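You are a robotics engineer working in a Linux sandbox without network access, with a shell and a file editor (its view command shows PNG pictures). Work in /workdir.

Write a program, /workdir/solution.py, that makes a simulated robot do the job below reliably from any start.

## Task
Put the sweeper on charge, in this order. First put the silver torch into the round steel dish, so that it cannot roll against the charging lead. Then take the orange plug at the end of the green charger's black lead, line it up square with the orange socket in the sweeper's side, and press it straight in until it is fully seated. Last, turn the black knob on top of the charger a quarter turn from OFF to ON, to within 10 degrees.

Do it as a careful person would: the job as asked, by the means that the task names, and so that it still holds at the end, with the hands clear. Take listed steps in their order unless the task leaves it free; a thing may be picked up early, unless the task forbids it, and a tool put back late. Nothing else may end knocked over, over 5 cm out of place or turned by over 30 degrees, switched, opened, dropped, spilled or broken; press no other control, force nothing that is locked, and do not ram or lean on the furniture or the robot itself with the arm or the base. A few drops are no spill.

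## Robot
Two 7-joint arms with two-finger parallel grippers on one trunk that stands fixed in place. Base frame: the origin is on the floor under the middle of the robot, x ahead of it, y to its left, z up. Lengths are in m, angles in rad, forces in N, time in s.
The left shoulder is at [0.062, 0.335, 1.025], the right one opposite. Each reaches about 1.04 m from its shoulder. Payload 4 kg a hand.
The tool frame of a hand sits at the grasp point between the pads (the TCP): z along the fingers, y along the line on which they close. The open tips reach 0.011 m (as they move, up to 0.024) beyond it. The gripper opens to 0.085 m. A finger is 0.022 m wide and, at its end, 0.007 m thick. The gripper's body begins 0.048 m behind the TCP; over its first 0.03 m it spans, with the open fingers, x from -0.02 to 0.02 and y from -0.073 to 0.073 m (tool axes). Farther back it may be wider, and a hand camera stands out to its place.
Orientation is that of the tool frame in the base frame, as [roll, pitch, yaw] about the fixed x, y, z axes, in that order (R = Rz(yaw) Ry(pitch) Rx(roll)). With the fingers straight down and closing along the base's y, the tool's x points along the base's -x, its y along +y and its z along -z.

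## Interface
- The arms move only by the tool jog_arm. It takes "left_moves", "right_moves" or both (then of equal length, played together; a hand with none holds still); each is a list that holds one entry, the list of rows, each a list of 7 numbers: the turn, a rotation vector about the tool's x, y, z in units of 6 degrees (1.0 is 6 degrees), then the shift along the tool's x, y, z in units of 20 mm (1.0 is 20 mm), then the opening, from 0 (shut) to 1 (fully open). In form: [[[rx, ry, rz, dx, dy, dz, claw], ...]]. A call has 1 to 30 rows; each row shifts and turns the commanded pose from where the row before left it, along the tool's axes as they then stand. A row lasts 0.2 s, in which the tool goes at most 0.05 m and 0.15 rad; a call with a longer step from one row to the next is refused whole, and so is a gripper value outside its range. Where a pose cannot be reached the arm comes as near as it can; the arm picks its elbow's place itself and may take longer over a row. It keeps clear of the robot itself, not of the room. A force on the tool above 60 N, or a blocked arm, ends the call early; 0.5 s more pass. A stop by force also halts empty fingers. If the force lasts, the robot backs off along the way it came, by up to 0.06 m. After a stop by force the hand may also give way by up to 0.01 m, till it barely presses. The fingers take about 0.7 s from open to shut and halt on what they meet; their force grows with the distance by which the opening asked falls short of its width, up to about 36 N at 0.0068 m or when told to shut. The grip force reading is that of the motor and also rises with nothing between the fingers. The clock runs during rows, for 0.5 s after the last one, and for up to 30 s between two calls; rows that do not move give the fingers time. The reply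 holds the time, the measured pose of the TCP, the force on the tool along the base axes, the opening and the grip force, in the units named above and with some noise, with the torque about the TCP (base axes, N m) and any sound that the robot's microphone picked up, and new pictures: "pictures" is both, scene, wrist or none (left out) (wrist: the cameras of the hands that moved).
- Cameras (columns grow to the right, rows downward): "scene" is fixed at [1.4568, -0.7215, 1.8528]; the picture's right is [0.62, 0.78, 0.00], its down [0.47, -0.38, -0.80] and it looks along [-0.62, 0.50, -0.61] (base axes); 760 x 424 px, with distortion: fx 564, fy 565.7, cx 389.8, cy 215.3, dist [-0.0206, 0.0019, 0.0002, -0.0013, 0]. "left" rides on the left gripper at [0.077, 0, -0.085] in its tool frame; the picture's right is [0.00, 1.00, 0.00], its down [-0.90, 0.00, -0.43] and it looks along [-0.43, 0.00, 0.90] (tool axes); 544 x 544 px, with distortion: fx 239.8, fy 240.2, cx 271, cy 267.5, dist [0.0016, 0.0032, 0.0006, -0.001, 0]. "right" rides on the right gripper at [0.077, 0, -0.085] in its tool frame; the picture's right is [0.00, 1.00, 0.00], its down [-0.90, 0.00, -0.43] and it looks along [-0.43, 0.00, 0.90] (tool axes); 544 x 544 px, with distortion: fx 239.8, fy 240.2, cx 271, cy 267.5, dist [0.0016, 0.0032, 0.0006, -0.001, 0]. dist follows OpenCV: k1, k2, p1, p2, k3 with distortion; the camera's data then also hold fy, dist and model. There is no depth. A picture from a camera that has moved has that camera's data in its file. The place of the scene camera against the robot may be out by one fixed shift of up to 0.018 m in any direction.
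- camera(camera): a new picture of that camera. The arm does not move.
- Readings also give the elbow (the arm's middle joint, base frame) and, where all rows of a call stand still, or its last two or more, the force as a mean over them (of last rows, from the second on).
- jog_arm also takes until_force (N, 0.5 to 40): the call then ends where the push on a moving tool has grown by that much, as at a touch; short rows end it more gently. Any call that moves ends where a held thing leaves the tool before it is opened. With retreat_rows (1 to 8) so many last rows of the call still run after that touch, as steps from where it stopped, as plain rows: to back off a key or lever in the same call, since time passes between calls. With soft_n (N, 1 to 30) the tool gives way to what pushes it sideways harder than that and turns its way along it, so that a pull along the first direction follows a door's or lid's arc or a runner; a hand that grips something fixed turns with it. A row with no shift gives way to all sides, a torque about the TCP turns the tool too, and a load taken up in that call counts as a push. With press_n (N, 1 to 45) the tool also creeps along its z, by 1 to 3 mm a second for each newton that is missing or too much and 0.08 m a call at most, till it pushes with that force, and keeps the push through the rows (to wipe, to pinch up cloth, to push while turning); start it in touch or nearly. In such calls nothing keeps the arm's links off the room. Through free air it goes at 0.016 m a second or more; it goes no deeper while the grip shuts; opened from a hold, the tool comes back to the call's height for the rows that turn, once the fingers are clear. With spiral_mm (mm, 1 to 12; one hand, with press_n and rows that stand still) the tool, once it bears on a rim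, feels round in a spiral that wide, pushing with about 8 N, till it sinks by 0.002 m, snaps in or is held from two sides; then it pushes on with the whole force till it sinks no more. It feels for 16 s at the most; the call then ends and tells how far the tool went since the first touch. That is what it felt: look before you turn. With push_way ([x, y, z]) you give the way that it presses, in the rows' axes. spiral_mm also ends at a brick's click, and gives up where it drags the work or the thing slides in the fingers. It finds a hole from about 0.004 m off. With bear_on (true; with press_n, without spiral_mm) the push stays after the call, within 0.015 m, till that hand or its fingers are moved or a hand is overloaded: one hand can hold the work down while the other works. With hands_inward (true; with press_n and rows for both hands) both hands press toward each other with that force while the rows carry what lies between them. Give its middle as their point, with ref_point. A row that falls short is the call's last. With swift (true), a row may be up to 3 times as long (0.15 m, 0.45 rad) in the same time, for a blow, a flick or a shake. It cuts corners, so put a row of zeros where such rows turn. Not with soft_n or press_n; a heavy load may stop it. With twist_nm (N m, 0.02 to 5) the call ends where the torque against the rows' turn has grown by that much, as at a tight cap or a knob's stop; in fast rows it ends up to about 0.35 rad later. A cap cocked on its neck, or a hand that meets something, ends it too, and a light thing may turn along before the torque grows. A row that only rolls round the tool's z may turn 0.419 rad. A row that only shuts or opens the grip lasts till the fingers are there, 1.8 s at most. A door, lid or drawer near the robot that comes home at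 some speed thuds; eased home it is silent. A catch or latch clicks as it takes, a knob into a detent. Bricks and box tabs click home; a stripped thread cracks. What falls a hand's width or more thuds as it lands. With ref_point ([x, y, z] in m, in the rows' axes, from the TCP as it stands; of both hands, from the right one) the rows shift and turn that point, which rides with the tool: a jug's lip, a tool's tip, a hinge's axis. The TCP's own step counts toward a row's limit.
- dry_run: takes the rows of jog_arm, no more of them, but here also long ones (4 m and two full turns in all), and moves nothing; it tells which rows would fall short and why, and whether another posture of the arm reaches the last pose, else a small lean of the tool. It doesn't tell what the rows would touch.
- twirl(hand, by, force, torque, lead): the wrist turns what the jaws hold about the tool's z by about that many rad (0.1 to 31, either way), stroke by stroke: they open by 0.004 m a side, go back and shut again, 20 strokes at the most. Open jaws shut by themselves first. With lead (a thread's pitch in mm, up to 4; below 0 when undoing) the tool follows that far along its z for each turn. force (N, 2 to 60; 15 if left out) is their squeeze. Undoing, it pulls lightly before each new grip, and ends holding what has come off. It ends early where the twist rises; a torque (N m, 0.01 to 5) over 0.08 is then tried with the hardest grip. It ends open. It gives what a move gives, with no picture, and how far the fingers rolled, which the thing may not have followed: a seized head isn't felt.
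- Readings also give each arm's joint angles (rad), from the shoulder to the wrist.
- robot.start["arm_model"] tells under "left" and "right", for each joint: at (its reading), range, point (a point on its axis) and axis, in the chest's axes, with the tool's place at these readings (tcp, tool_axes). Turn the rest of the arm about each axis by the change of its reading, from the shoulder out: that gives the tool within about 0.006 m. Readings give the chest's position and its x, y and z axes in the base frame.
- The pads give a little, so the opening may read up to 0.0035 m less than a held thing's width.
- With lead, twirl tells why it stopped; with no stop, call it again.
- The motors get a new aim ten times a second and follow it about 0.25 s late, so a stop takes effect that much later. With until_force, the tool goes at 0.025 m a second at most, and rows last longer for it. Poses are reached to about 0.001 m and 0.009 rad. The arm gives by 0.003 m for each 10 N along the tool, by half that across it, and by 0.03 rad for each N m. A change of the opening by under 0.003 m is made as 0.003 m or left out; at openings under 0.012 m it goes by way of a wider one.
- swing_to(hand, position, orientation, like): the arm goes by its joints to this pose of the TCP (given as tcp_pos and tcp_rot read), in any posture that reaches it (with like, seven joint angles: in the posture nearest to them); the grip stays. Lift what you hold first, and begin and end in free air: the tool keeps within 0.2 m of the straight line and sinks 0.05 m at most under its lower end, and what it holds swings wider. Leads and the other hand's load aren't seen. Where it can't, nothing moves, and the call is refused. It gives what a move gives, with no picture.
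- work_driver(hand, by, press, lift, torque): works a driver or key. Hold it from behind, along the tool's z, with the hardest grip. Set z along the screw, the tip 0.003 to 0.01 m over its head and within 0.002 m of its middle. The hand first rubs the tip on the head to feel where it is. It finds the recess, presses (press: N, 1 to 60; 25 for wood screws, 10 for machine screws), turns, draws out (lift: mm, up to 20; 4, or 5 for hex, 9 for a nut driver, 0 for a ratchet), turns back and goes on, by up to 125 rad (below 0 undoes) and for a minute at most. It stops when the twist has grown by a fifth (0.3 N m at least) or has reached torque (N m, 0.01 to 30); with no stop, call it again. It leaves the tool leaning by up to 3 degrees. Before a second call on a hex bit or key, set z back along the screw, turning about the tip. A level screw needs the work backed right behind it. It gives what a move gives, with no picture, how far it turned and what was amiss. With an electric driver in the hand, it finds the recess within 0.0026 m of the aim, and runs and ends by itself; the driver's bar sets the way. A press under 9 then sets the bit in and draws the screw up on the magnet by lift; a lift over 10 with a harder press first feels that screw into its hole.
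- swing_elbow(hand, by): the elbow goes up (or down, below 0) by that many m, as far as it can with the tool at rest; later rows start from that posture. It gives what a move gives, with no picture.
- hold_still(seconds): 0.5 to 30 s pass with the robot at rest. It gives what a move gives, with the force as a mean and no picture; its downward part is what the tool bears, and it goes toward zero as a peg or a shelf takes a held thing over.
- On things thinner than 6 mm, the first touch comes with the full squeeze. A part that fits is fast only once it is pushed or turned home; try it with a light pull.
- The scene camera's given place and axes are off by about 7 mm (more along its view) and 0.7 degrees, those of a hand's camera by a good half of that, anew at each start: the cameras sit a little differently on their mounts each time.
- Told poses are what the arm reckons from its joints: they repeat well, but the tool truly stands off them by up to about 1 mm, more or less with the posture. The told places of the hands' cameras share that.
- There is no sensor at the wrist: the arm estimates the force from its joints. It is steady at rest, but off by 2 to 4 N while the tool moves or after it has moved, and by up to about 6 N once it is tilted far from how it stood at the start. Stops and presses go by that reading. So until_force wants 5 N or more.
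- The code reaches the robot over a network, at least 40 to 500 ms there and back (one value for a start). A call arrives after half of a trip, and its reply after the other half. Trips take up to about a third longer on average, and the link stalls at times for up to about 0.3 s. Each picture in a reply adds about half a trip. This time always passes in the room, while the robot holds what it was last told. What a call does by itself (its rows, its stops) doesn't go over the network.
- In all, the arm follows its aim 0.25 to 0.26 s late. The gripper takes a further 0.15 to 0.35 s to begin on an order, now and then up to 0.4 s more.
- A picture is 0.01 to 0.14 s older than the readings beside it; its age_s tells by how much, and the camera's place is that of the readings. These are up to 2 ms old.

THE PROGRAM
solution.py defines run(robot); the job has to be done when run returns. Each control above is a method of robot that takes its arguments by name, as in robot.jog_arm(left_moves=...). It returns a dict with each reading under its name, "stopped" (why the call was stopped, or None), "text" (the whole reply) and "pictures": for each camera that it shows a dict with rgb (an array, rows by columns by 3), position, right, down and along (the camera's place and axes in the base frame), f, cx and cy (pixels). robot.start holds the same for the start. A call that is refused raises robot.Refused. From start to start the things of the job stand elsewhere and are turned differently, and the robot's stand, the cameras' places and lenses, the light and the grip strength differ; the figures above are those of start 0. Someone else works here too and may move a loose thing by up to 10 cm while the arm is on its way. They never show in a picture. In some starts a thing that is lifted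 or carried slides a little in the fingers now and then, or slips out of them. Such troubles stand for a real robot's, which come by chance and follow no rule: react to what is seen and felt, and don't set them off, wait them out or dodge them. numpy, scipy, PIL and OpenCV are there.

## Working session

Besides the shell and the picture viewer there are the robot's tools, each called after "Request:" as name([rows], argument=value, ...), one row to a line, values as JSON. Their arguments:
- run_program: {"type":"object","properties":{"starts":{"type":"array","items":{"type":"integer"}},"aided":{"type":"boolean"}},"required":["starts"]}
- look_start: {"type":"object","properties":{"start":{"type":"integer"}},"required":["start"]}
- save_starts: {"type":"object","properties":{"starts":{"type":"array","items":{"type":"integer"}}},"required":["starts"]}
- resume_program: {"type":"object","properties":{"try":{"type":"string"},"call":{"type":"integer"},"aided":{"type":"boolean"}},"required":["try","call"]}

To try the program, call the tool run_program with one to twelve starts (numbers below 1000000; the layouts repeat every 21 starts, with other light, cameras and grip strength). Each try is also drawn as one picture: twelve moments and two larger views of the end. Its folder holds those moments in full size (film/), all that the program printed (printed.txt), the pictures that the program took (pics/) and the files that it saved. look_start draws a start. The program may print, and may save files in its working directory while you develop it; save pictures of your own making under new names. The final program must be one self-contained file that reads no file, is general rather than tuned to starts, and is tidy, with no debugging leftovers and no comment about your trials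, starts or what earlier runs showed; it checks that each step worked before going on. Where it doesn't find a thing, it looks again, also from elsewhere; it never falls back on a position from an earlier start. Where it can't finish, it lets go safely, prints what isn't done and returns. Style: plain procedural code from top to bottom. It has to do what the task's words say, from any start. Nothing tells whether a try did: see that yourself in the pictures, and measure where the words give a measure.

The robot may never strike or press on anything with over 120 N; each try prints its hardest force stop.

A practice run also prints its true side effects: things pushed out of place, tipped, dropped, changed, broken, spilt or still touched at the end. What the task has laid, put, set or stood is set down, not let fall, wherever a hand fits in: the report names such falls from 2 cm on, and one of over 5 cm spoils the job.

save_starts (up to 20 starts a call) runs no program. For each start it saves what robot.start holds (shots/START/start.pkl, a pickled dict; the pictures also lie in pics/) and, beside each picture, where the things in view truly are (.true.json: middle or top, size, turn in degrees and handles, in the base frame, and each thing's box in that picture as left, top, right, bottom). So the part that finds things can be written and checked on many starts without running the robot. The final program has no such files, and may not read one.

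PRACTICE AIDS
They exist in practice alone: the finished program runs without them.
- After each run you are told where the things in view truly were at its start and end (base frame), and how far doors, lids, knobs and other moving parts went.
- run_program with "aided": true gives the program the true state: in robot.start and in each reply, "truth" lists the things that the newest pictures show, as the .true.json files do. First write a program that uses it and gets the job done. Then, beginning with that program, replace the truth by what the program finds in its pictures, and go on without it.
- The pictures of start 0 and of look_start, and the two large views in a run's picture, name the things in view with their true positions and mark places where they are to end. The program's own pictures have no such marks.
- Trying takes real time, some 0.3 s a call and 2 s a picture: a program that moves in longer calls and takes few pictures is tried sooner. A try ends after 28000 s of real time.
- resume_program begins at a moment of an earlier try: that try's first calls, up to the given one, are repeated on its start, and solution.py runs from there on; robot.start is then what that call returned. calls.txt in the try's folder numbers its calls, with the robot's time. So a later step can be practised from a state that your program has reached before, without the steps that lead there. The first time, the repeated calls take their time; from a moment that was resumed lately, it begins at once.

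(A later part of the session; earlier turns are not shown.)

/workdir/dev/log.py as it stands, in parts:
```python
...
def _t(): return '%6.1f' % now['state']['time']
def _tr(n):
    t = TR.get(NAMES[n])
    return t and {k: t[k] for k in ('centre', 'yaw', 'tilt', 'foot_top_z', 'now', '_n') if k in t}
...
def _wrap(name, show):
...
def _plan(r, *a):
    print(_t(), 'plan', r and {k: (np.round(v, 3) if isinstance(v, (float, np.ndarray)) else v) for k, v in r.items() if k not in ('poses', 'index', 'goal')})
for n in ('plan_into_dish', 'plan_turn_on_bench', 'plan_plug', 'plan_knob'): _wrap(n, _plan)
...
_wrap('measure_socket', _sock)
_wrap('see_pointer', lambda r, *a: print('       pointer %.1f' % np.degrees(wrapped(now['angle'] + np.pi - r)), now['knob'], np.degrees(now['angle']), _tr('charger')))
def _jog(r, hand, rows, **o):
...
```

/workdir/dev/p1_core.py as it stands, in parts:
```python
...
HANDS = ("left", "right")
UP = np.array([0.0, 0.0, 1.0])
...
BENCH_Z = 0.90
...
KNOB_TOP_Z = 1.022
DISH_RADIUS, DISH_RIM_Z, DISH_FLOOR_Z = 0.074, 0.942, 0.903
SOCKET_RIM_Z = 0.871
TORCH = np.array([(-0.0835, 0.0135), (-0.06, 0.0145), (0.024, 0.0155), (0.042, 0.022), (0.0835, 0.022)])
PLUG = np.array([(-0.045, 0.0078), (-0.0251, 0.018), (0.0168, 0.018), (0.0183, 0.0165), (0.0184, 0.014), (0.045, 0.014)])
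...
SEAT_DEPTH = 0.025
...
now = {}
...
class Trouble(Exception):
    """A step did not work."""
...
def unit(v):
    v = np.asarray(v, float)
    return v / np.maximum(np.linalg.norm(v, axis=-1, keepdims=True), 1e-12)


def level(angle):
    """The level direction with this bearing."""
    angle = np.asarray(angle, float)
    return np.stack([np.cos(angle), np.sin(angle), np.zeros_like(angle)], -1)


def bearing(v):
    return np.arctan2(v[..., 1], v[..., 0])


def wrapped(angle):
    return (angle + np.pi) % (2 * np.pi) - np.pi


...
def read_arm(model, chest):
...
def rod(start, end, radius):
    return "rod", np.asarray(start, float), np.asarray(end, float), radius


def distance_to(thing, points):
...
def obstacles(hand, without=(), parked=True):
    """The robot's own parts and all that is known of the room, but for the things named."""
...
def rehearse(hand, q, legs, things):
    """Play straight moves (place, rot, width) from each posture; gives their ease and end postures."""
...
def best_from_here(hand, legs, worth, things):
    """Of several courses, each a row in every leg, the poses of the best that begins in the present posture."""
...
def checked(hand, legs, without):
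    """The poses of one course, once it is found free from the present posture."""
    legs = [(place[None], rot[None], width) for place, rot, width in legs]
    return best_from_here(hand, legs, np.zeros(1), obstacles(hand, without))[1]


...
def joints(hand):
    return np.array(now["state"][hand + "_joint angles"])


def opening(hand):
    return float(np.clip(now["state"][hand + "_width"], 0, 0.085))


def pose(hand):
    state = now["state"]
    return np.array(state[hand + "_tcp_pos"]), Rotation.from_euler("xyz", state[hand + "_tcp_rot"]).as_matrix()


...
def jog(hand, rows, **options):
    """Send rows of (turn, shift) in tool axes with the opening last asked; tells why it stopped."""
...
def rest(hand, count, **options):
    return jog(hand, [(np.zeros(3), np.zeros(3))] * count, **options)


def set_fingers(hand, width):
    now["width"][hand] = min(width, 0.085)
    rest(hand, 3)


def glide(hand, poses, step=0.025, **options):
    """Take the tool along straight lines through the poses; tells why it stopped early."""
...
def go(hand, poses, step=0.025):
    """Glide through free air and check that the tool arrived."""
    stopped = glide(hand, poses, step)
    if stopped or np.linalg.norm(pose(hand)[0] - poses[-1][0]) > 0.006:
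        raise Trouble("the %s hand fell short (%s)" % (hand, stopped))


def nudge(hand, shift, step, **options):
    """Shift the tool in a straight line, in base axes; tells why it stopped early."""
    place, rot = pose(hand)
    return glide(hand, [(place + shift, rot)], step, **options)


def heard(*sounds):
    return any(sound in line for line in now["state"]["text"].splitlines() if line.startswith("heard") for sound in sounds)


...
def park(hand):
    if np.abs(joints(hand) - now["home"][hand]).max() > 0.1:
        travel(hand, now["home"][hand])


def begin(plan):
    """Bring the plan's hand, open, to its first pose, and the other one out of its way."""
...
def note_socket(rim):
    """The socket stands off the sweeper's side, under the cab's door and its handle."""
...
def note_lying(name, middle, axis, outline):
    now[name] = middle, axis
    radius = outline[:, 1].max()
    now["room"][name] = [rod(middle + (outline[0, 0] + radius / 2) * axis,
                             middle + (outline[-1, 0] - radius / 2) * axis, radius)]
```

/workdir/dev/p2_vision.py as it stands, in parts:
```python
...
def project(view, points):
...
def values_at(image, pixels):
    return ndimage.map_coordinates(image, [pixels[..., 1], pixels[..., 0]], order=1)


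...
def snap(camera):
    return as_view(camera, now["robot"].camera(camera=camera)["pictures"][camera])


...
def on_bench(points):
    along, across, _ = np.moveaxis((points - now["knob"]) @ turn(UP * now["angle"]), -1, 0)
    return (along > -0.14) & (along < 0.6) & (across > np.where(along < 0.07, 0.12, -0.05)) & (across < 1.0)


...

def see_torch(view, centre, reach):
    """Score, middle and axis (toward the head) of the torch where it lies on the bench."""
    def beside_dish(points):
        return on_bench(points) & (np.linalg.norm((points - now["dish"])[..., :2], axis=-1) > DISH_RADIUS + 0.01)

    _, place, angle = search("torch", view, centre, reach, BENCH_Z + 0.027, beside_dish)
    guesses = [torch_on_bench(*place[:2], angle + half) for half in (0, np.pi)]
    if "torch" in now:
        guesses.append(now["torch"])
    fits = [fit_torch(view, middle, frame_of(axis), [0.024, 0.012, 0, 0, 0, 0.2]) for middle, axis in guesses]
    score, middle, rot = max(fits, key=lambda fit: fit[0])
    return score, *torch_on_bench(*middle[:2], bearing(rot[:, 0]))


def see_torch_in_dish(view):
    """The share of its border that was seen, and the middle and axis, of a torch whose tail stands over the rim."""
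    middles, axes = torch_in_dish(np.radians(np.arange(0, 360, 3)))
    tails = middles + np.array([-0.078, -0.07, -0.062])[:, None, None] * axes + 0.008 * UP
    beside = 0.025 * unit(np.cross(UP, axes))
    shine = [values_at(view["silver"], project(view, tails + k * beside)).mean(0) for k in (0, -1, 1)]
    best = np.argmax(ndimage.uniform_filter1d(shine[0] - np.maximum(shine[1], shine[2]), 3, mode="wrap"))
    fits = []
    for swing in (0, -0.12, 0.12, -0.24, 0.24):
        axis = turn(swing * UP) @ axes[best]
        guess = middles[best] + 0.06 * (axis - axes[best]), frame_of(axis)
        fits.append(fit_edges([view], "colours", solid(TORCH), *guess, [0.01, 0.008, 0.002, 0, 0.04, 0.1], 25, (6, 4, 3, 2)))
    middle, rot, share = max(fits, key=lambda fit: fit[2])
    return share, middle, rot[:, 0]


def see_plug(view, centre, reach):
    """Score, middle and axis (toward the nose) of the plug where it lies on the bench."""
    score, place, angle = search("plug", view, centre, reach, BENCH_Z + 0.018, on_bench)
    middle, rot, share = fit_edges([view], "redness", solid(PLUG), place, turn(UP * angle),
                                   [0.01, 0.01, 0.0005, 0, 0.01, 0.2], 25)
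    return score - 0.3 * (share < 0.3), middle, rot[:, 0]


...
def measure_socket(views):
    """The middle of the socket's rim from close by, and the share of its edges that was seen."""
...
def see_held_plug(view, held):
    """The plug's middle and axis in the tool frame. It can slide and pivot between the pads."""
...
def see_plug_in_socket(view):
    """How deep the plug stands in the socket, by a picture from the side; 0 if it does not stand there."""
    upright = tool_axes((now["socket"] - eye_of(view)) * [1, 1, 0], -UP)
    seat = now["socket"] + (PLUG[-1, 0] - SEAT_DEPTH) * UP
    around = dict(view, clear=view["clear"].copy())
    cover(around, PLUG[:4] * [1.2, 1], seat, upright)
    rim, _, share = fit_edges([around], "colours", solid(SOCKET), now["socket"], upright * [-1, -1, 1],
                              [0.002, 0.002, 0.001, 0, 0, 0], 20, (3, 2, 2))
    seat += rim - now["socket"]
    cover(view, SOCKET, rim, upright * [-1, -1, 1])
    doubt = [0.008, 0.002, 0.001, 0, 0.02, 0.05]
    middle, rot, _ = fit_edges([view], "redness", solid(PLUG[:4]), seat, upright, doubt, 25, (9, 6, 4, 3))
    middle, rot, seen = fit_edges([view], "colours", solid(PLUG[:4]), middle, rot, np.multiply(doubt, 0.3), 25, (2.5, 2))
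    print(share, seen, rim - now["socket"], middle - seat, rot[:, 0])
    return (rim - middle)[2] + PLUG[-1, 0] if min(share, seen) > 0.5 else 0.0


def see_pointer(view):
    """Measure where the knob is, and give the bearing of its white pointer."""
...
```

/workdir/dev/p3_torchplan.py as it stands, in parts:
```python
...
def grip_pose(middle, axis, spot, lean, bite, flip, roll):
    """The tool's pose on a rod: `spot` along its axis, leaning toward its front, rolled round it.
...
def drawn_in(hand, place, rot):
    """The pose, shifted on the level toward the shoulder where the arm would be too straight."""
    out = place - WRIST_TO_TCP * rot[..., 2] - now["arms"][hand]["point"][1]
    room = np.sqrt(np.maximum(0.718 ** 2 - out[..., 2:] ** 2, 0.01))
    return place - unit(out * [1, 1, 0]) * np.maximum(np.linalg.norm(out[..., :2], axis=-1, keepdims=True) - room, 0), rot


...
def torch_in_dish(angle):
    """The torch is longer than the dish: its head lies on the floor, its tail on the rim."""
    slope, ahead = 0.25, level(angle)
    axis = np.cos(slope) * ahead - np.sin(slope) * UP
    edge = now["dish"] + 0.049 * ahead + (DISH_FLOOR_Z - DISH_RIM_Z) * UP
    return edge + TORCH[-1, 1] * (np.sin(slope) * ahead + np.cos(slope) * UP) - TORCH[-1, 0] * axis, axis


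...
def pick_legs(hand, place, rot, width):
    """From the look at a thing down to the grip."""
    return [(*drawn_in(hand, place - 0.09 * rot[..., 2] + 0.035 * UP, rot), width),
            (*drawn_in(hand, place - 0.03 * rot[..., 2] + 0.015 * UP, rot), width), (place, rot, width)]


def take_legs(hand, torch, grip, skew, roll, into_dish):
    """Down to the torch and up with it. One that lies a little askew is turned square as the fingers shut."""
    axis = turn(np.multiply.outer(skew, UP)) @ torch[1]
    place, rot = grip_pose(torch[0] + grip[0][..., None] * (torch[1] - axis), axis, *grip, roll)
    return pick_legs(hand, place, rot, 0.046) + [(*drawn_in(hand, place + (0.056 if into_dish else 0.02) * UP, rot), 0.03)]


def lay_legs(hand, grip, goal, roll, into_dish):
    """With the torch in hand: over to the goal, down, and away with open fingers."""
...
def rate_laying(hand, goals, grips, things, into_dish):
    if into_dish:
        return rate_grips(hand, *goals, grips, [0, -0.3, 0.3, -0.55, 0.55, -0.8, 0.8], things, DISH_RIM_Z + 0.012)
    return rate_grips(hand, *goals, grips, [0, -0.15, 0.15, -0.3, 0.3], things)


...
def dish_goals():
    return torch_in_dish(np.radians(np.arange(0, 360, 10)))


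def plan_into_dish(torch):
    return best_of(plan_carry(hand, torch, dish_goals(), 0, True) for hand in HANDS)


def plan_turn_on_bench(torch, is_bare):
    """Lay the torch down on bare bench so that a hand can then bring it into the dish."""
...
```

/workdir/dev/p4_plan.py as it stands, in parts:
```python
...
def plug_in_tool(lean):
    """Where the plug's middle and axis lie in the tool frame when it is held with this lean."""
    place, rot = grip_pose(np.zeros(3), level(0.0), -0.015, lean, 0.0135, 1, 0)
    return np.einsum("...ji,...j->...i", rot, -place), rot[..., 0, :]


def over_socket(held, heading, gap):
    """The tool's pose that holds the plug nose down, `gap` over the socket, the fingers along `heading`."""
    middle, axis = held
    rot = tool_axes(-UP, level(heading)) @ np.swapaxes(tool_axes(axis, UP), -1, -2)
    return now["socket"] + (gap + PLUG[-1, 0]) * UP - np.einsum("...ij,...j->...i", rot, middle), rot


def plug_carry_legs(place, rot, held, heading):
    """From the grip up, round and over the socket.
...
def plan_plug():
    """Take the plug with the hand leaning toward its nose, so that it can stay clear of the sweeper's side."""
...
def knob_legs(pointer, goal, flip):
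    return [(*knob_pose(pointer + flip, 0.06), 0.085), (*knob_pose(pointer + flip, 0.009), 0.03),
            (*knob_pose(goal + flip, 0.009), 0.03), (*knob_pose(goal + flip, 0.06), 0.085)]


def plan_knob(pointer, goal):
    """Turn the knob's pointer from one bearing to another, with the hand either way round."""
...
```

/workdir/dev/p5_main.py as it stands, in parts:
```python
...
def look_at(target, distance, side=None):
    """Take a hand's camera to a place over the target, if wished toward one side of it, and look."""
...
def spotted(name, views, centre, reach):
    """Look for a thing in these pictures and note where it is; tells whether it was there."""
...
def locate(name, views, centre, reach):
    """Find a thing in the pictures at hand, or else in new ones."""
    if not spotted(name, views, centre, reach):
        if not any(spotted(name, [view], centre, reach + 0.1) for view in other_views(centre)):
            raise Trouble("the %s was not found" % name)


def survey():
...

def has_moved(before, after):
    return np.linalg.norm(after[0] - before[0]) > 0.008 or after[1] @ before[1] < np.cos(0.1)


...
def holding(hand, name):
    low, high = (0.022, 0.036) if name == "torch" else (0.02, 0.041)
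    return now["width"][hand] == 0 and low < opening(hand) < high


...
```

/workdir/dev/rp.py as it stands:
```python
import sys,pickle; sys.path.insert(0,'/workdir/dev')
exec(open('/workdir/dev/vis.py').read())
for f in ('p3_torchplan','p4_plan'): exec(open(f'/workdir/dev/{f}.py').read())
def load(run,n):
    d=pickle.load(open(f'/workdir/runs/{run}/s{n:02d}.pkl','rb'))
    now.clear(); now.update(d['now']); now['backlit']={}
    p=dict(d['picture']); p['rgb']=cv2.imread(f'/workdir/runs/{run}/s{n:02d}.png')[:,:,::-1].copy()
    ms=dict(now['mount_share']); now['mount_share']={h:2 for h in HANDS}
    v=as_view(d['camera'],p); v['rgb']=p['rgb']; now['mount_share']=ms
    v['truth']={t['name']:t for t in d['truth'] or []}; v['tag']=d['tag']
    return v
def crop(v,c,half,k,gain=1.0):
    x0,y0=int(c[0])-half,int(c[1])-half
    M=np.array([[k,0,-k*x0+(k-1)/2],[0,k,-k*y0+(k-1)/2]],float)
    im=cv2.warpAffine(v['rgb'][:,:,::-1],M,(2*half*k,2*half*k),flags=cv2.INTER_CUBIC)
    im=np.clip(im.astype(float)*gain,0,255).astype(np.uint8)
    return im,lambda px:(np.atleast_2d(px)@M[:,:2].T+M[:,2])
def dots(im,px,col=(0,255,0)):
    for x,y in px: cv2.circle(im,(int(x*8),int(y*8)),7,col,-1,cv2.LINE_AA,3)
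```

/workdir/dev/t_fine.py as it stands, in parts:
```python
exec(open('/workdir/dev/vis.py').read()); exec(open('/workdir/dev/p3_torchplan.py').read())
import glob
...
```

View /tmp/o.png

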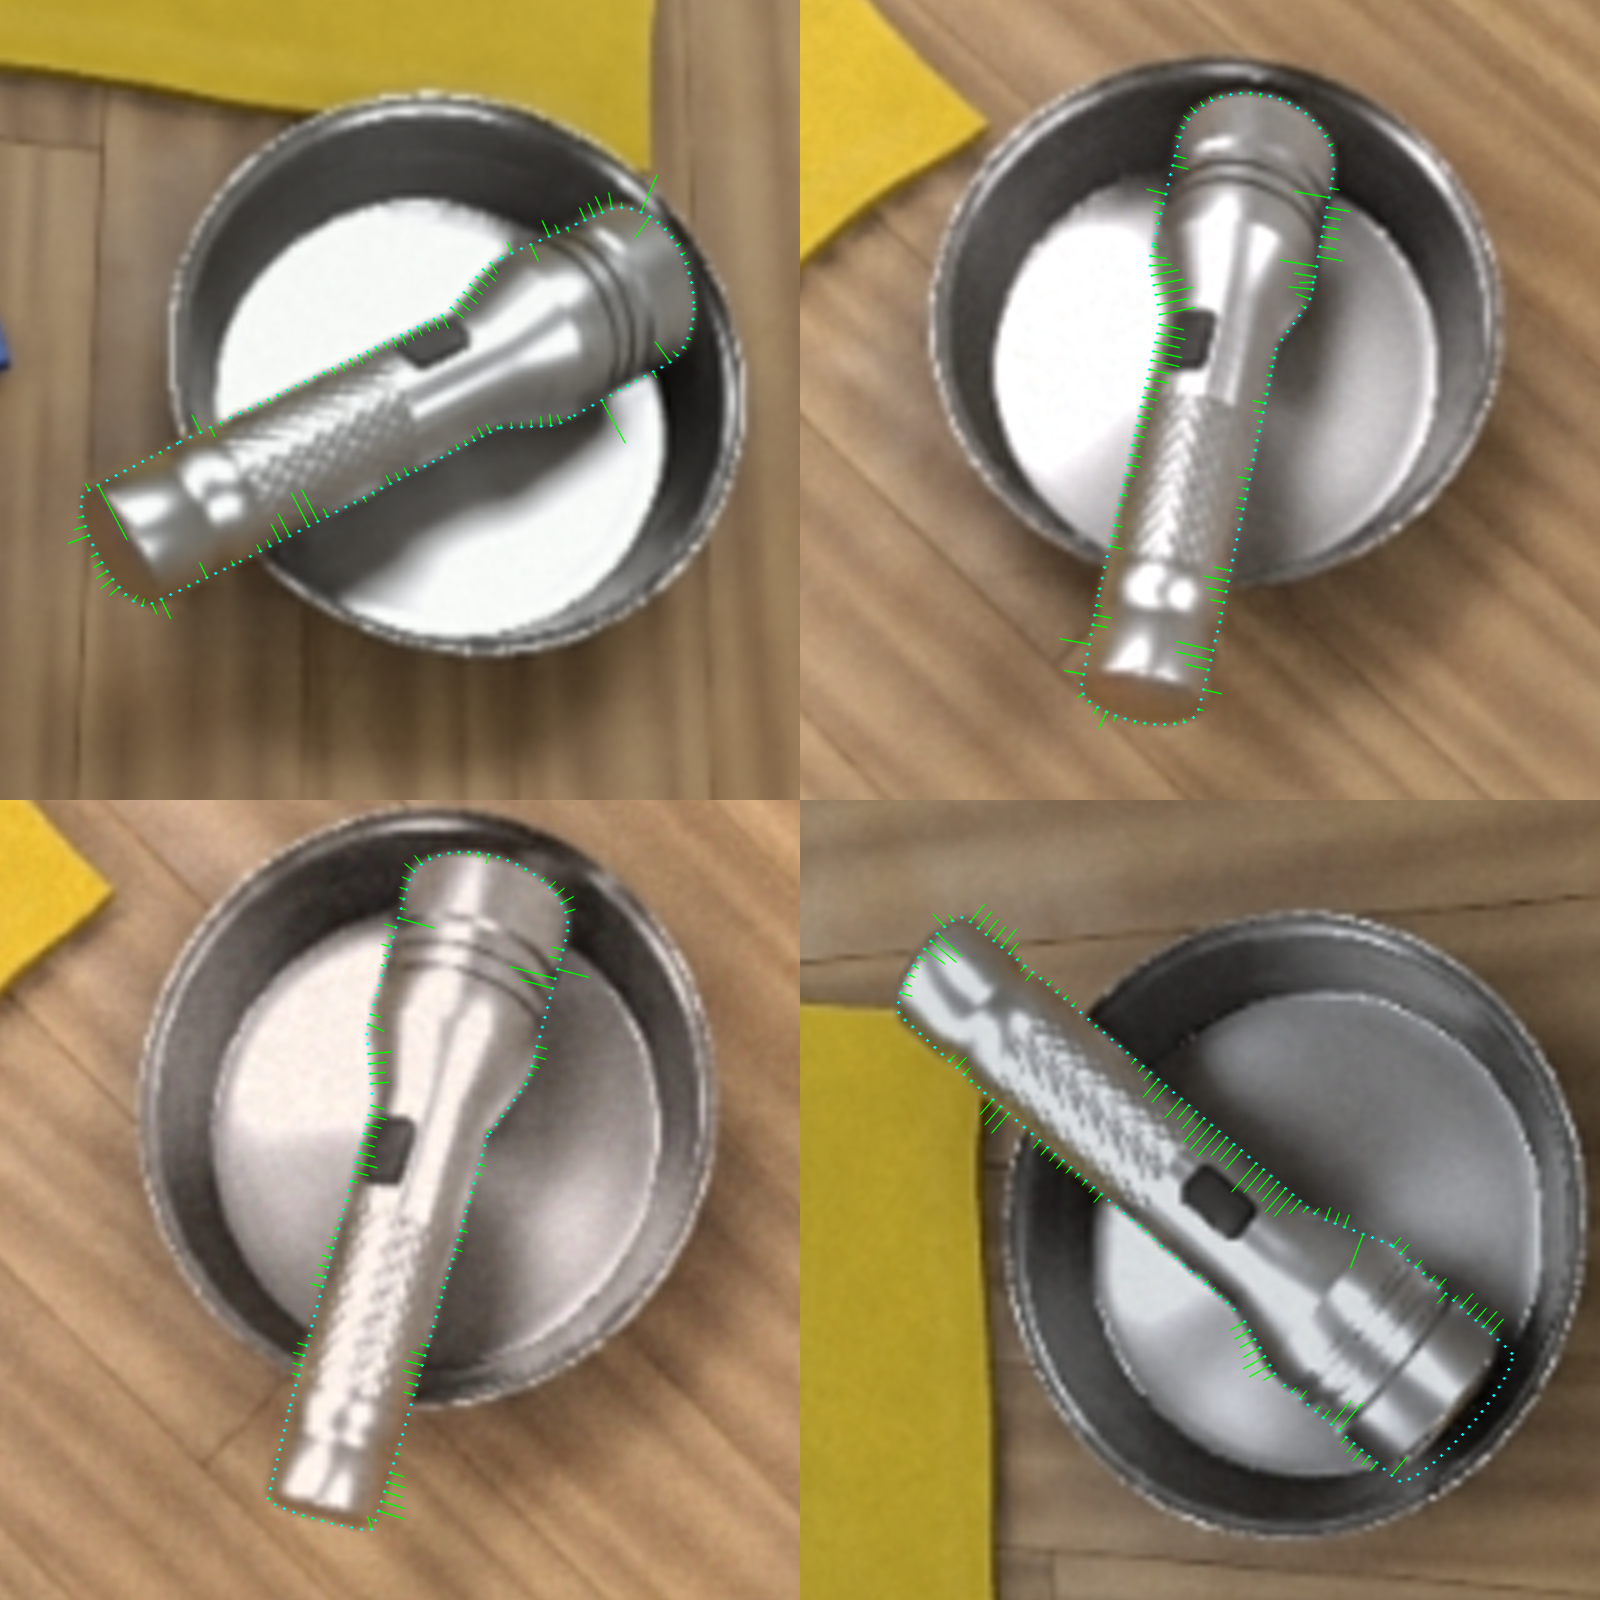

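```bash
cd /workdir; python3 - <<'EOF'
s=open('dev/p1_core.py').read()
s=s.replace("0.074, 0.942, 0.903","0.074, 0.942, 0.911")
open('dev/p1_core.py','w').write(s)
s=open('dev/p3_torchplan.py').read()
s=s.replace("slope, ahead = 0.25, level(angle)","slope, ahead = 0.185, level(angle)").replace("0.049 * ahead","0.05 * ahead")
open('dev/p3_torchplan.py','w').write(s)
s=open('dev/p2_vision.py').read()
s=s.replace('    print(share, seen, rim - now["socket"], middle - seat, rot[:, 0])\n','').replace("if min(share, seen) > 0.5 else","if min(share, seen) > 0.4 else")
s=s.replace('''    """Score, middle and axis (toward the head) of the torch where it lies on the bench."""
    def beside_dish''','''    """Score, middle and axis (toward the head) of the torch where it lies in the dish or on the bench."""
    share, middle, axis = see_torch_in_dish(view)
    if share > 0.45 and view["camera"] in HANDS:
        return 0.3 + share, middle, axis

    def beside_dish''')
a=s.index('def see_torch(view'); b=s.index('def see_torch_in_dish'); c=s.index('def see_plug(view')
s=s[:a]+s[b:c]+s[a:b]+s[c:]
open('dev/p2_vision.py','w').write(s)

s=open('dev/p5_main.py').read()
a=s.index('def has_moved(')
s=s[:a]+'''# ---------------------------------------------------------------- taking and letting go

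def has_moved(before, after):
    return np.linalg.norm(after[0] - before[0]) > 0.008 or after[1] @ before[1] < np.cos(0.1)


def holding(hand, name):
    low, high = (0.022, 0.036) if name == "torch" else (0.02, 0.041)
    return now["width"][hand] == 0 and low < opening(hand) < high


def take(name, hand, legs_now, width, without):
    """Come down on a lying thing, looking anew on the way, and shut the fingers on it. Gives the poses to go on with."""
    for _ in range(4):
        if not spotted(name, [snap(hand)], now[name][0], 0.13):
            raise Trouble("the %s is not where it was" % name)
        poses, before = checked(hand, legs_now(), without), now[name]
        set_fingers(hand, width)
        go(hand, poses[:2])
        if spotted(name, [snap(hand)], now[name][0], 0.13) and not has_moved(before, now[name]):
            near, grip, *onward = checked(hand, legs_now()[1:], without)
            go(hand, [near])
            if not glide(hand, [grip], 0.004, until_force=9):
                set_fingers(hand, 0)
                rest(hand, 3)
                if holding(hand, name):
                    now["trail"] = [pose(hand)]
                    return onward
                set_fingers(hand, width)
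            go(hand, [near], 0.01)
        go(hand, poses[:1])
        set_fingers(hand, 0.085)
    raise Trouble("the %s could not be taken" % name)


def carry(hand, name, goal, step=0.015):
    stopped = glide(hand, [goal], step)
    if not holding(hand, name):
        raise Trouble("the %s slipped out of the fingers" % name)
    if stopped:
        raise Trouble("the hand was stopped with the %s (%s)" % (name, stopped))
    now["trail"].append(goal)


def back_off(hand):
    """Open the fingers and draw the hand back out of whatever it is near."""
    set_fingers(hand, max(0.05, opening(hand)))
    place, rot = pose(hand)
    ways = unit(np.array([-rot[:, 2] + 0.3 * UP, -rot[:, 2], -rot[:, 2] + UP, UP]))
    legs = [(*drawn_in(hand, place + 0.08 * ways, np.tile(rot, (4, 1, 1))), 0.05)]
    ease, _ = rehearse(hand, np.tile(joints(hand), (4, 1)), legs, obstacles(hand, without=("torch", "plug", "knob")))
    glide(hand, [(legs[0][0][np.argmax(ease - 0.2 * np.arange(4))], rot)], 0.015, until_force=15)


def recover(hand, name, trouble):
    """After a mishap: set a thing that is still held down where it was taken, and get clear."""
    print("Trying again, since %s." % trouble)
    if holding(hand, name):
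        glide(hand, now["trail"][:0:-1], 0.015)
        glide(hand, now["trail"][:1], 0.003, until_force=6)
    back_off(hand)


# ---------------------------------------------------------------- the torch

def bare_bench(views, torch):
    """A test that tells for places whether the pictures show free bench all round them."""
    around = np.vstack([np.zeros(3), 0.02 * level(np.arange(6) * np.pi / 3), 0.04 * level(np.arange(10) * np.pi / 5)])

    def is_bare(places):
        points = places[..., None, :] * [1, 1, 0] + around + BENCH_Z * UP
        wood = np.max([values_at(view["wood"], project(view, points)) for view in views], 0)
        own = distance_to(rod(torch[0] - 0.085 * torch[1], torch[0] + 0.085 * torch[1], 0), points) < 0.05
        return np.all(((wood > 0.3) | own) & on_bench(points), -1)

    return is_bare


def torch_is_stowed():
    middle, axis = now["torch"]
    return all(np.linalg.norm((spot - now["dish"])[:2]) < DISH_RADIUS - 0.005 for spot in (middle, middle + TORCH[-1, 0] * axis))


def lay_torch(hand, plan):
    """Bring the torch over its goal, lower it till it bears, and let go."""
    if plan["into_dish"]:
        spotted("dish", [snap(hand)], now["dish"], 0.13)
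    for _ in range(3):
        goals = dish_goals() if plan["into_dish"] else tuple(x[None] for x in plan["goal"])
        things, dish = obstacles(hand, without=("torch",)), now["dish"]
        rating, roll = (x[:, 0] for x in rate_laying(hand, goals, plan["grip"][None], things, plan["into_dish"]))
        worth = 0.3 * rating - 0.5 * np.abs(roll) - 0.3 * np.abs(wrapped(bearing(goals[1]) - bearing(plan["goal"][1])))
        grips = np.tile(plan["grip"], (len(roll), 1)).T
        best, (over, near, down, away) = best_from_here(hand, lay_legs(hand, grips, goals, roll, plan["into_dish"]), worth, things)
        carry(hand, "torch", over)
        if plan["into_dish"]:
            spotted("dish", [snap(hand)], dish, 0.13)
        if np.linalg.norm(now["dish"] - dish) < 0.006:
            break
    if not glide(hand, [near], 0.004, until_force=7):
        glide(hand, [(down[0] - 0.006 * UP, down[1])], 0.0015, until_force=5)
    set_fingers(hand, 0.044)
    note_lying("torch", goals[0][best], goals[1][best], TORCH)
    go(hand, [away], 0.015)


def stow_torch():
    """Lay the torch in the dish. Where no hand can do that in one go, first turn it on the bench."""
    turned = False
    for _ in range(10):
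        view = look_at((now["torch"][0] + now["dish"]) / 2, 0.32)
        locate("dish", [view], now["dish"], 0.13)
        locate("torch", [view], now["torch"][0], 0.2)
        if torch_is_stowed():
            return
        plan = plan_into_dish(now["torch"])
        if not plan or (plan["score"] < -0.6 and not turned):
            plan = plan_turn_on_bench(now["torch"], bare_bench([view, snap("scene")], now["torch"])) or plan
        if not plan:
            raise Trouble("no hand can take the torch")
        hand = plan["hand"]

        def legs_now():
            return take_legs(hand, now["torch"], plan["grip"], plan["skew"], plan["roll"], plan["into_dish"])

        try:
            begin(plan)
            lifted, = take("torch", hand, legs_now, 0.046 if abs(plan["roll"]) > 0.1 else 0.056, ("torch",))
            carry(hand, "torch", lifted, 0.01)
            lay_torch(hand, plan)
            turned = not plan["into_dish"]
        except Trouble as trouble:
            recover(hand, "torch", trouble)
    raise Trouble("the torch does not lie in the dish")


# ---------------------------------------------------------------- the plug

def nose_offset(hand, held):
    """Where the tip of the plug's nose is, counted from the middle of the socket's rim."""
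    place, rot = pose(hand)
    return place + rot @ (held[0] + PLUG[-1, 0] * held[1]) - now["socket"]


def line_up(hand, held, heading, heights):
    """Come down over the socket in steps, measuring plug and socket in the same pictures."""
    views = []
    for height in heights:
        goal, = checked(hand, [(*over_socket(held, heading, height), 0.036)], ("plug", "socket"))
        carry(hand, "plug", goal, 0.01)
        views.append(snap(hand))
        held = see_held_plug(views[-1], held)
        rim, share = measure_socket(views)
        if share < 0.5:
            raise Trouble("the socket was not seen under the plug")
        note_socket(rim)
    return held


def enter_socket(hand, held, heading, aim):
    """Set the nose just over a place beside the socket's middle and lower it gently; tells whether it went in."""
    place, rot = over_socket(held, heading, 0.003)
    carry(hand, "plug", (place + aim, rot), 0.004)
    for _ in range(3):
        miss = (nose_offset(hand, held) - aim) * [1, 1, 0]
        if np.linalg.norm(miss) > 0.0005:
            nudge(hand, -miss, 0.002)
    nudge(hand, -0.013 * UP, 0.001, until_force=5)
    return nose_offset(hand, held)[2] < -0.005


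def find_bore(hand, held, heading):
    """Bring the nose into the socket. Where it meets the rim, lift it, look again and try a little to one side."""
    held = line_up(hand, held, heading, (0.04, 0.025, 0.01))
    ahead, aside = level(heading), level(heading + np.pi / 2)
    for far, side in (0, 0), (0, 0), (2, 0), (-2, 0), (1, 1.5), (-1, -1.5), (1, -1.5), (-1, 1.5), (4, 0), (-4, 0):
        if enter_socket(hand, held, heading, 0.001 * (far * ahead + side * aside)):
            return held
        nudge(hand, 0.006 * UP, 0.003)
        held = line_up(hand, held, heading, (0.012,))
    raise Trouble("the plug did not go into the socket")


def press_home(hand, held):
    """Press the plug straight down till it snaps in. Without that sound, try it with a light pull."""
    for push in (20, 32):
        nudge(hand, -(SEAT_DEPTH + nose_offset(hand, held)[2] + 0.0008 * push) * UP, 0.0015, until_force=push)
        if heard("snap", "click"):
            return
    if not nudge(hand, 0.008 * UP, 0.001, until_force=7):
        raise Trouble("the plug did not latch")
    nudge(hand, -0.012 * UP, 0.001, until_force=20)


def seat_plug(hand, held, heading):
    """Press the plug home, let go, and see from a step back that it is in to the full depth."""
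    for _ in range(3):
        press_home(hand, held)
        set_fingers(hand, 0.052)
        place, rot = pose(hand)
        go(hand, [(place - 0.09 * rot[:, 2], rot)], 0.015)
        depth = see_plug_in_socket(snap(hand))
        if depth > SEAT_DEPTH - 0.0015:
            return
        if depth < 0.008:
            break
        glide(hand, [over_socket(held, heading, -depth)], 0.005, until_force=9)
        set_fingers(hand, 0)
        rest(hand, 3)
    raise Trouble("the plug did not stay in the socket")


def plug_in():
    for _ in range(6):
        plan = plan_plug()
        if not plan:
            raise Trouble("no hand can take the plug")
        hand, lean, heading = plan["hand"], plan["lean"], plan["heading"]

        def legs_now():
            place, rot = grip_pose(*now["plug"], -0.015, lean, 0.0135, 1, 0)
            return pick_legs(hand, place, rot, 0.06) + plug_carry_legs(place, rot, plug_in_tool(lean), heading)

        try:
            begin(plan)
            held = plug_in_tool(lean)
            for goal in take("plug", hand, legs_now, 0.06, ("plug", "socket"))[:3]:
                carry(hand, "plug", goal)
                held = see_held_plug(snap(hand), held)
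            seat_plug(hand, find_bore(hand, held, heading), heading)
            note_plugged_in()
            return
        except Trouble as trouble:
            recover(hand, "plug", trouble)
            locate("plug", [look_at(now["plug"][0], 0.32)], now["plug"][0], 0.25)
    raise Trouble("the plug is not in the socket")


# ---------------------------------------------------------------- the knob

def switch_on():
    """ON lies a quarter turn clockwise from OFF, where the pointer faces the label."""
    pointer = now["angle"] + np.pi
    for _ in range(5):
        plan = plan_knob(pointer, now["angle"] + np.pi / 2)
        if not plan:
            raise Trouble("no hand can reach the knob")
        hand = plan["hand"]
        try:
            begin(plan)
            pointer, goal = see_pointer(snap(hand)), now["angle"] + np.pi / 2
            if abs(wrapped(pointer - goal)) > np.radians(5):
                over, grip, _, _ = checked(hand, knob_legs(pointer, goal, plan["flip"]), ("knob",))
                set_fingers(hand, 0.03)
                go(hand, [over])
                if glide(hand, [grip], 0.004, until_force=9):
                    raise Trouble("the fingers met the knob")
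                set_fingers(hand, 0)
                rest(hand, 3)
                if not 0.006 < opening(hand) < 0.014:
                    raise Trouble("the fingers missed the knob's ridge")
                jog(hand, [(UP * wrapped(pointer - goal) / 24, np.zeros(3))] * 24, twist_nm=1.0)
                set_fingers(hand, 0.03)
                nudge(hand, 0.05 * UP, 0.015)
                set_fingers(hand, 0.085)
                pointer = see_pointer(snap(hand))
            if abs(wrapped(pointer - now["angle"] - np.pi / 2)) <= np.radians(5):
                return
        except Trouble as trouble:
            recover(hand, "knob", trouble)
    raise Trouble("the knob does not point to ON")


def run(robot):
    start = robot.start
    now.clear()
    now.update(robot=robot, state=start, room={}, width=dict.fromkeys(HANDS, 0.085), backlit={}, mount_share={},
               mount=dict.fromkeys(("scene", *HANDS), np.zeros(3)),
               arms={hand: read_arm(start["arm_model"][hand], np.array(start["chest position"])) for hand in HANDS})
    now["home"] = {hand: joints(hand) for hand in HANDS}
    left_to_do = ["torch into the dish", "plug into the socket", "knob to ON"]
    try:
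        survey()
        for step in (stow_torch, plug_in, switch_on):
            step()
            left_to_do.pop(0)
        print("The sweeper is on charge.")
    except Trouble as trouble:
        print("Not done: %s, since %s." % ("; ".join(left_to_do), trouble))
    for hand in HANDS:
        try:
            park(hand)
        except Trouble as trouble:
            print("The %s arm stays where it is, since %s." % (hand, trouble))
'''
s=s.replace('''    low, high = (0.022, 0.036) if name == "torch" else (0.02, 0.041)
''','''    low, high = {"torch": (0.022, 0.036), "plug": (0.02, 0.041)}.get(name, (0, 0))
''')
open('dev/p5_main.py','w').write(s)
s=open('dev/p1_core.py').read()
s+='''

def note_plugged_in():
    """The lead rises out of the plug and hangs over to the bench."""
    top = now["socket"] + 0.11 * UP
    edge = top + 0.2 * level(now["angle"]) - 0.1 * level(now["angle"] + np.pi / 2) - 0.07 * UP
    now["room"]["plug"] = [rod(now["socket"], top, 0.025), rod(top, edge, 0.03)]
'''
open('dev/p1_core.py','w').write(s)
s=open('dev/log.py').read()
s=s.replace("_wrap('see_pointer'","_wrap('see_plug_in_socket', lambda r, v: print('       seated %.4f' % r, _tr('plug')))\n_wrap('see_pointer'")
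s=s.replace("print(_t(), 'plan', r and {k: (np.round(v, 3) if isinstance(v, (float, np.ndarray)) else v)","print(_t(), 'plan', r and {k: (np.round(v, 2).tolist() if isinstance(v, (float, np.ndarray)) else v)")
open('dev/log.py','w').write(s)
EOF
dev/build.sh log.py; sed -i 's/^exec(open.*vis.py.*/exec(open("\/workdir\/dev\/rp.py").read())/' dev/t_survey.py; cat dev/t_survey.py
```

```text
1592 ../solution.py
exec(open("/workdir/dev/rp.py").read())
def one(s):
    st=geo.start(s); init(st); T=geo.truth(s); W,o=geo.frame(s); ang=bearing(W[:,0]); out=[]
    t0=time.time(); V={c:as_view(c,st['pictures'][c]) for c in ('scene',)+HANDS}
    tr={'charger':(np.array(T['charger switch']['pivot']),ang,1.0),'plug':(np.array(T['orange charge plug']['centre']),np.radians(T['orange charge plug']['yaw']+90),.918),'socket':(o,0,.855),'dish':(np.array(T['steel parts dish']['centre']),0,.942),'torch':(np.array(T['torch']['centre']),np.radians(T['torch']['yaw']),.925)}
    k=tr['charger'][0]
    for n,(p,a,z) in tr.items():
        line=f'{s:2d} {n:8s}'
        for c,v in V.items():
            if n=='charger': r=search(n,v,np.array([.6,0,0]),.6,z)
            elif n=='socket': r=search(n,v,k+W@[-.36,.5,0],.22,z)
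            else: r=search(n,v,k+W@[.15,.42,0],.4,z,lambda P:((P-k)@W)[...,0]>-.14)
            e=np.linalg.norm((r[1]-p)[:2])*1000; da=np.degrees(wrapped(r[2]-a)) if n not in('dish','socket') else 0
            line+=f' | {c[0]} {r[0]:5.2f} {e:4.0f}mm {da:5.0f} {"BAD" if e>40 or abs(da)>15 else "   "}'
        out.append(line)
    return out,time.time()-t0
from multiprocessing import Pool
cv2.setNumThreads(1)
with Pool() as p: R=p.map(one,range(40))
for i in range(5):
    for r,t in R: print(r[i])
print([round(t,1) for r,t in R])
```

```bash
cd /workdir; ls; ls dev runs; wc -l dev/p*.py; cat dev/build.sh; cat dev/log.py; cat dev/resume.sh
```

```text
dev
pics
runs
shots
solution.py
start0
dev:
aid1.py
aid2.py
aid3.py
aidh.py
big13.png
big2.png
big7.png
big8.png
build.sh
calib.py
ex1.py
ex2.py
exh.py
geo.py
lib0.py
log.py
m1.png
m2.png
m3.png
mont.py
p1_core.py
p2_vision.py
p3_torchplan.py
p4_plan.py
p5_main.py
resume.sh
rp.py
simik.py
t_col.py
t_f.py
t_fine.py
t_k.py
t_m.py
t_mount.py
t_mount2.py
t_o.py
t_plugplan.py
t_survey.py
t_torchplan.py
tab.py
vis.py

runs:
003_start0
004_start0
005_start10
006_start0
007_start0
008_start0
009_start0
010_start0
010_start2
011_start0
011_start1
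011_start2
011_start6
012_start2
  461 dev/p1_core.py
  441 dev/p2_vision.py
  171 dev/p3_torchplan.py
   66 dev/p4_plan.py
  370 dev/p5_main.py
 1509 total
#!/bin/bash
cd /workdir/dev
python3 - "$@" <<'PY'
import sys
s='\n\n\n'.join(open(f).read().strip('\n') for f in ('p1_core.py','p2_vision.py','p3_torchplan.py','p4_plan.py','p5_main.py'))+'\n'
for f in sys.argv[1:]: s+=open(f).read()
open('../solution.py','w').write(s)
PY
python3 -m py_compile ../solution.py && rm -rf ../__pycache__; wc -l ../solution.py


import pickle, functools, traceback
np.set_printoptions(precision=4, suppress=True, linewidth=200)
TR = {}; CNT = [0]
NAMES = {'torch': 'torch', 'dish': 'steel parts dish', 'plug': 'orange charge plug', 'socket': 'orange charge socket', 'charger': 'charger switch'}
def _t(): return '%6.1f' % now['state']['time']
def _tr(n):
    t = TR.get(NAMES[n])
    return t and {k: t[k] for k in ('centre', 'yaw', 'tilt', 'foot_top_z', 'now', '_n') if k in t}
def snap(camera):
    r = now['robot'].camera(camera=camera); CNT[0] += 1
    for t in r.get('truth') or []: TR[t['name']] = dict(t, _n=CNT[0])
    import sys
    tag = sys._getframe(1).f_code.co_name
    keep = {k: v for k, v in now.items() if k not in ('robot', 'backlit')}
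    keep['state'] = {k: v for k, v in now['state'].items() if k != 'pictures'}
    p = dict(r['pictures'][camera]); cv2.imwrite('s%02d.png' % CNT[0], np.asarray(p.pop('rgb'))[:, :, ::-1])
    pickle.dump(dict(now=keep, camera=camera, picture=p, truth=r.get('truth'), tag=tag), open('s%02d.pkl' % CNT[0], 'wb'))
    v = as_view(camera, r['pictures'][camera])
    print(_t(), 'snap', CNT[0], camera, tag, *([('mount', now['mount'][camera], round(float(now['mount_share'].get(camera, 0)), 2))] if tag in ('look_at',) else []))
    if tag in ('lay_torch',): print('      TRUE torch', _tr('torch'), 'tcp', pose(camera)[0])
    return v
def _wrap(name, show):
    f = globals()[name]
    @functools.wraps(f)
    def g(*a, **k):
        try: r = f(*a, **k)
        except Trouble as e: print(_t(), name, 'TROUBLE', e); raise
        try: show(r, *a, **k)
        except Exception: traceback.print_exc()
        return r
    globals()[name] = g
def _see(n):
    def show(r, view, *a):
        t = _tr(n); e = ''
        if t:
            c = np.array(t['centre'])
            if n == 'socket': c = c - 0.013 * level(np.radians(t['yaw'] + 90)); c[2] = 0.871
            e = 'err %s' % np.round((r[1] - c) * 1000, 1)
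            if n in ('torch', 'plug'): e += ' yaw %.1f tilt %s' % (np.degrees(wrapped(bearing(r[2]) - np.radians(t['yaw'] + 90 * (n == 'plug')))), t['tilt'])
            if t.get('_n', 0) != CNT[0]: e += ' (old)'
        print('       see', n, view['camera'], '%.2f' % r[0], r[1], '%.0f' % np.degrees(bearing(r[2])), e)
    _wrap('see_' + n, show)
for n in NAMES: _see(n)
def _plan(r, *a):
    print(_t(), 'plan', r and {k: (np.round(v, 2).tolist() if isinstance(v, (float, np.ndarray)) else v) for k, v in r.items() if k not in ('poses', 'index', 'goal')})
for n in ('plan_into_dish', 'plan_turn_on_bench', 'plan_plug', 'plan_knob'): _wrap(n, _plan)
def _true_nose():
    t = _tr('plug'); k = _tr('socket')
    if not t or not k: return None
    y, a = np.radians(t['yaw']), np.radians(t['tilt'])
    return np.array(t['centre']), t['tilt'], t['yaw']
def _held(r, view, held):
    p, R = pose(view['camera']); t = _tr('plug')
    print('       held', r[0], 'lean %.1f' % np.degrees(np.arcsin(r[1][2])), 'y %.3f' % r[1][1], 'tilt %.1f' % np.degrees(np.arccos(-(R @ r[1])[2])), t and ('true tilt', t['tilt'], 'err', np.round(1000 * (p + R @ r[0] - t['centre']), 1)))
_wrap('see_held_plug', _held)
def _sock(r, views):
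    t = _tr('socket'); e = ''
    if t:
        c = np.array(t['centre']) - 0.013 * level(np.radians(t['yaw'] + 90)); c[2] = 0.871; e = np.round(1000 * (r[0] - c), 1)
    print('       socket', r[0], '%.2f' % r[1], 'err', e)
_wrap('measure_socket', _sock)
_wrap('see_plug_in_socket', lambda r, v: print('       seated %.4f' % r, _tr('plug')))
_wrap('see_pointer', lambda r, *a: print('       pointer %.1f' % np.degrees(wrapped(now['angle'] + np.pi - r)), now['knob'], np.degrees(now['angle']), _tr('charger')))
def _jog(r, hand, rows, **o):
    st = now['state']; snd = [l for l in st['text'].split('\n') if l.startswith('heard')]
    if r or snd or o: print(_t(), '  jog', hand, len(rows), o, pose(hand)[0], 'F', force(hand), 'w', st[hand + '_width'], str(r)[:110], snd)
_wrap('jog', _jog)
_wrap('take', lambda r, name, hand, *a: print(_t(), 'took', name, opening(hand), pose(hand)[0]))
for n in ('enter_socket', 'press_home'): _wrap(n, lambda r, hand, held, *a, n=n: print(_t(), n, r, 'nose', np.round(1000 * nose_offset(hand, held), 1), force(hand)))
for n in ('stow_torch', 'plug_in', 'switch_on'): _wrap(n, lambda r, n=n: print(_t(), 'DONE', n, _tr('torch') if n == 'stow_torch' else ''))
_run = run
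def run(robot):
    TR.clear(); CNT[0] = 0
    for t in robot.start.get('truth') or []: TR[t['name']] = dict(t, _n=0)
    _run(robot)
#!/bin/bash
# usage: resume.sh RUN SNAP 'python statements'  -> builds a dev solution that starts from that snap's state, prints the call number
cd /workdir/dev
python3 - "$1" "$2" "$3" <<'PY'
import sys,base64,pickle,re
run,n,code=sys.argv[1],int(sys.argv[2]),sys.argv[3]
d=pickle.load(open(f'/workdir/runs/{run}/s{n:02d}.pkl','rb'))
b=base64.b64encode(pickle.dumps(d['now'])).decode()
body='\n'.join('        '+l for l in code.split('\n'))
open('/tmp/res.py','w').write(f'''
import base64
def run(robot):
    TR.clear(); CNT[0] = {n}
    now.clear(); now.update(pickle.loads(base64.b64decode("{b}"))); now.update(robot=robot, backlit={{}})
    now["state"] = robot.hold_still(seconds=0.5)
    try:
{body}
    except Trouble as e: print('TROUBLE', e)
''')
calls=[l for l in open(f'/workdir/runs/{run}/calls.txt') if 'camera' in l]
print(len(calls),'camera calls; first snap here:',min(int(f[1:3]) for f in __import__('os').listdir(f'/workdir/runs/{run}') if re.match(r's\d\d.pkl',f)))
print(calls[n-1] if n<=len(calls) else calls)
PY
./build.sh log.py /tmp/res.py
```

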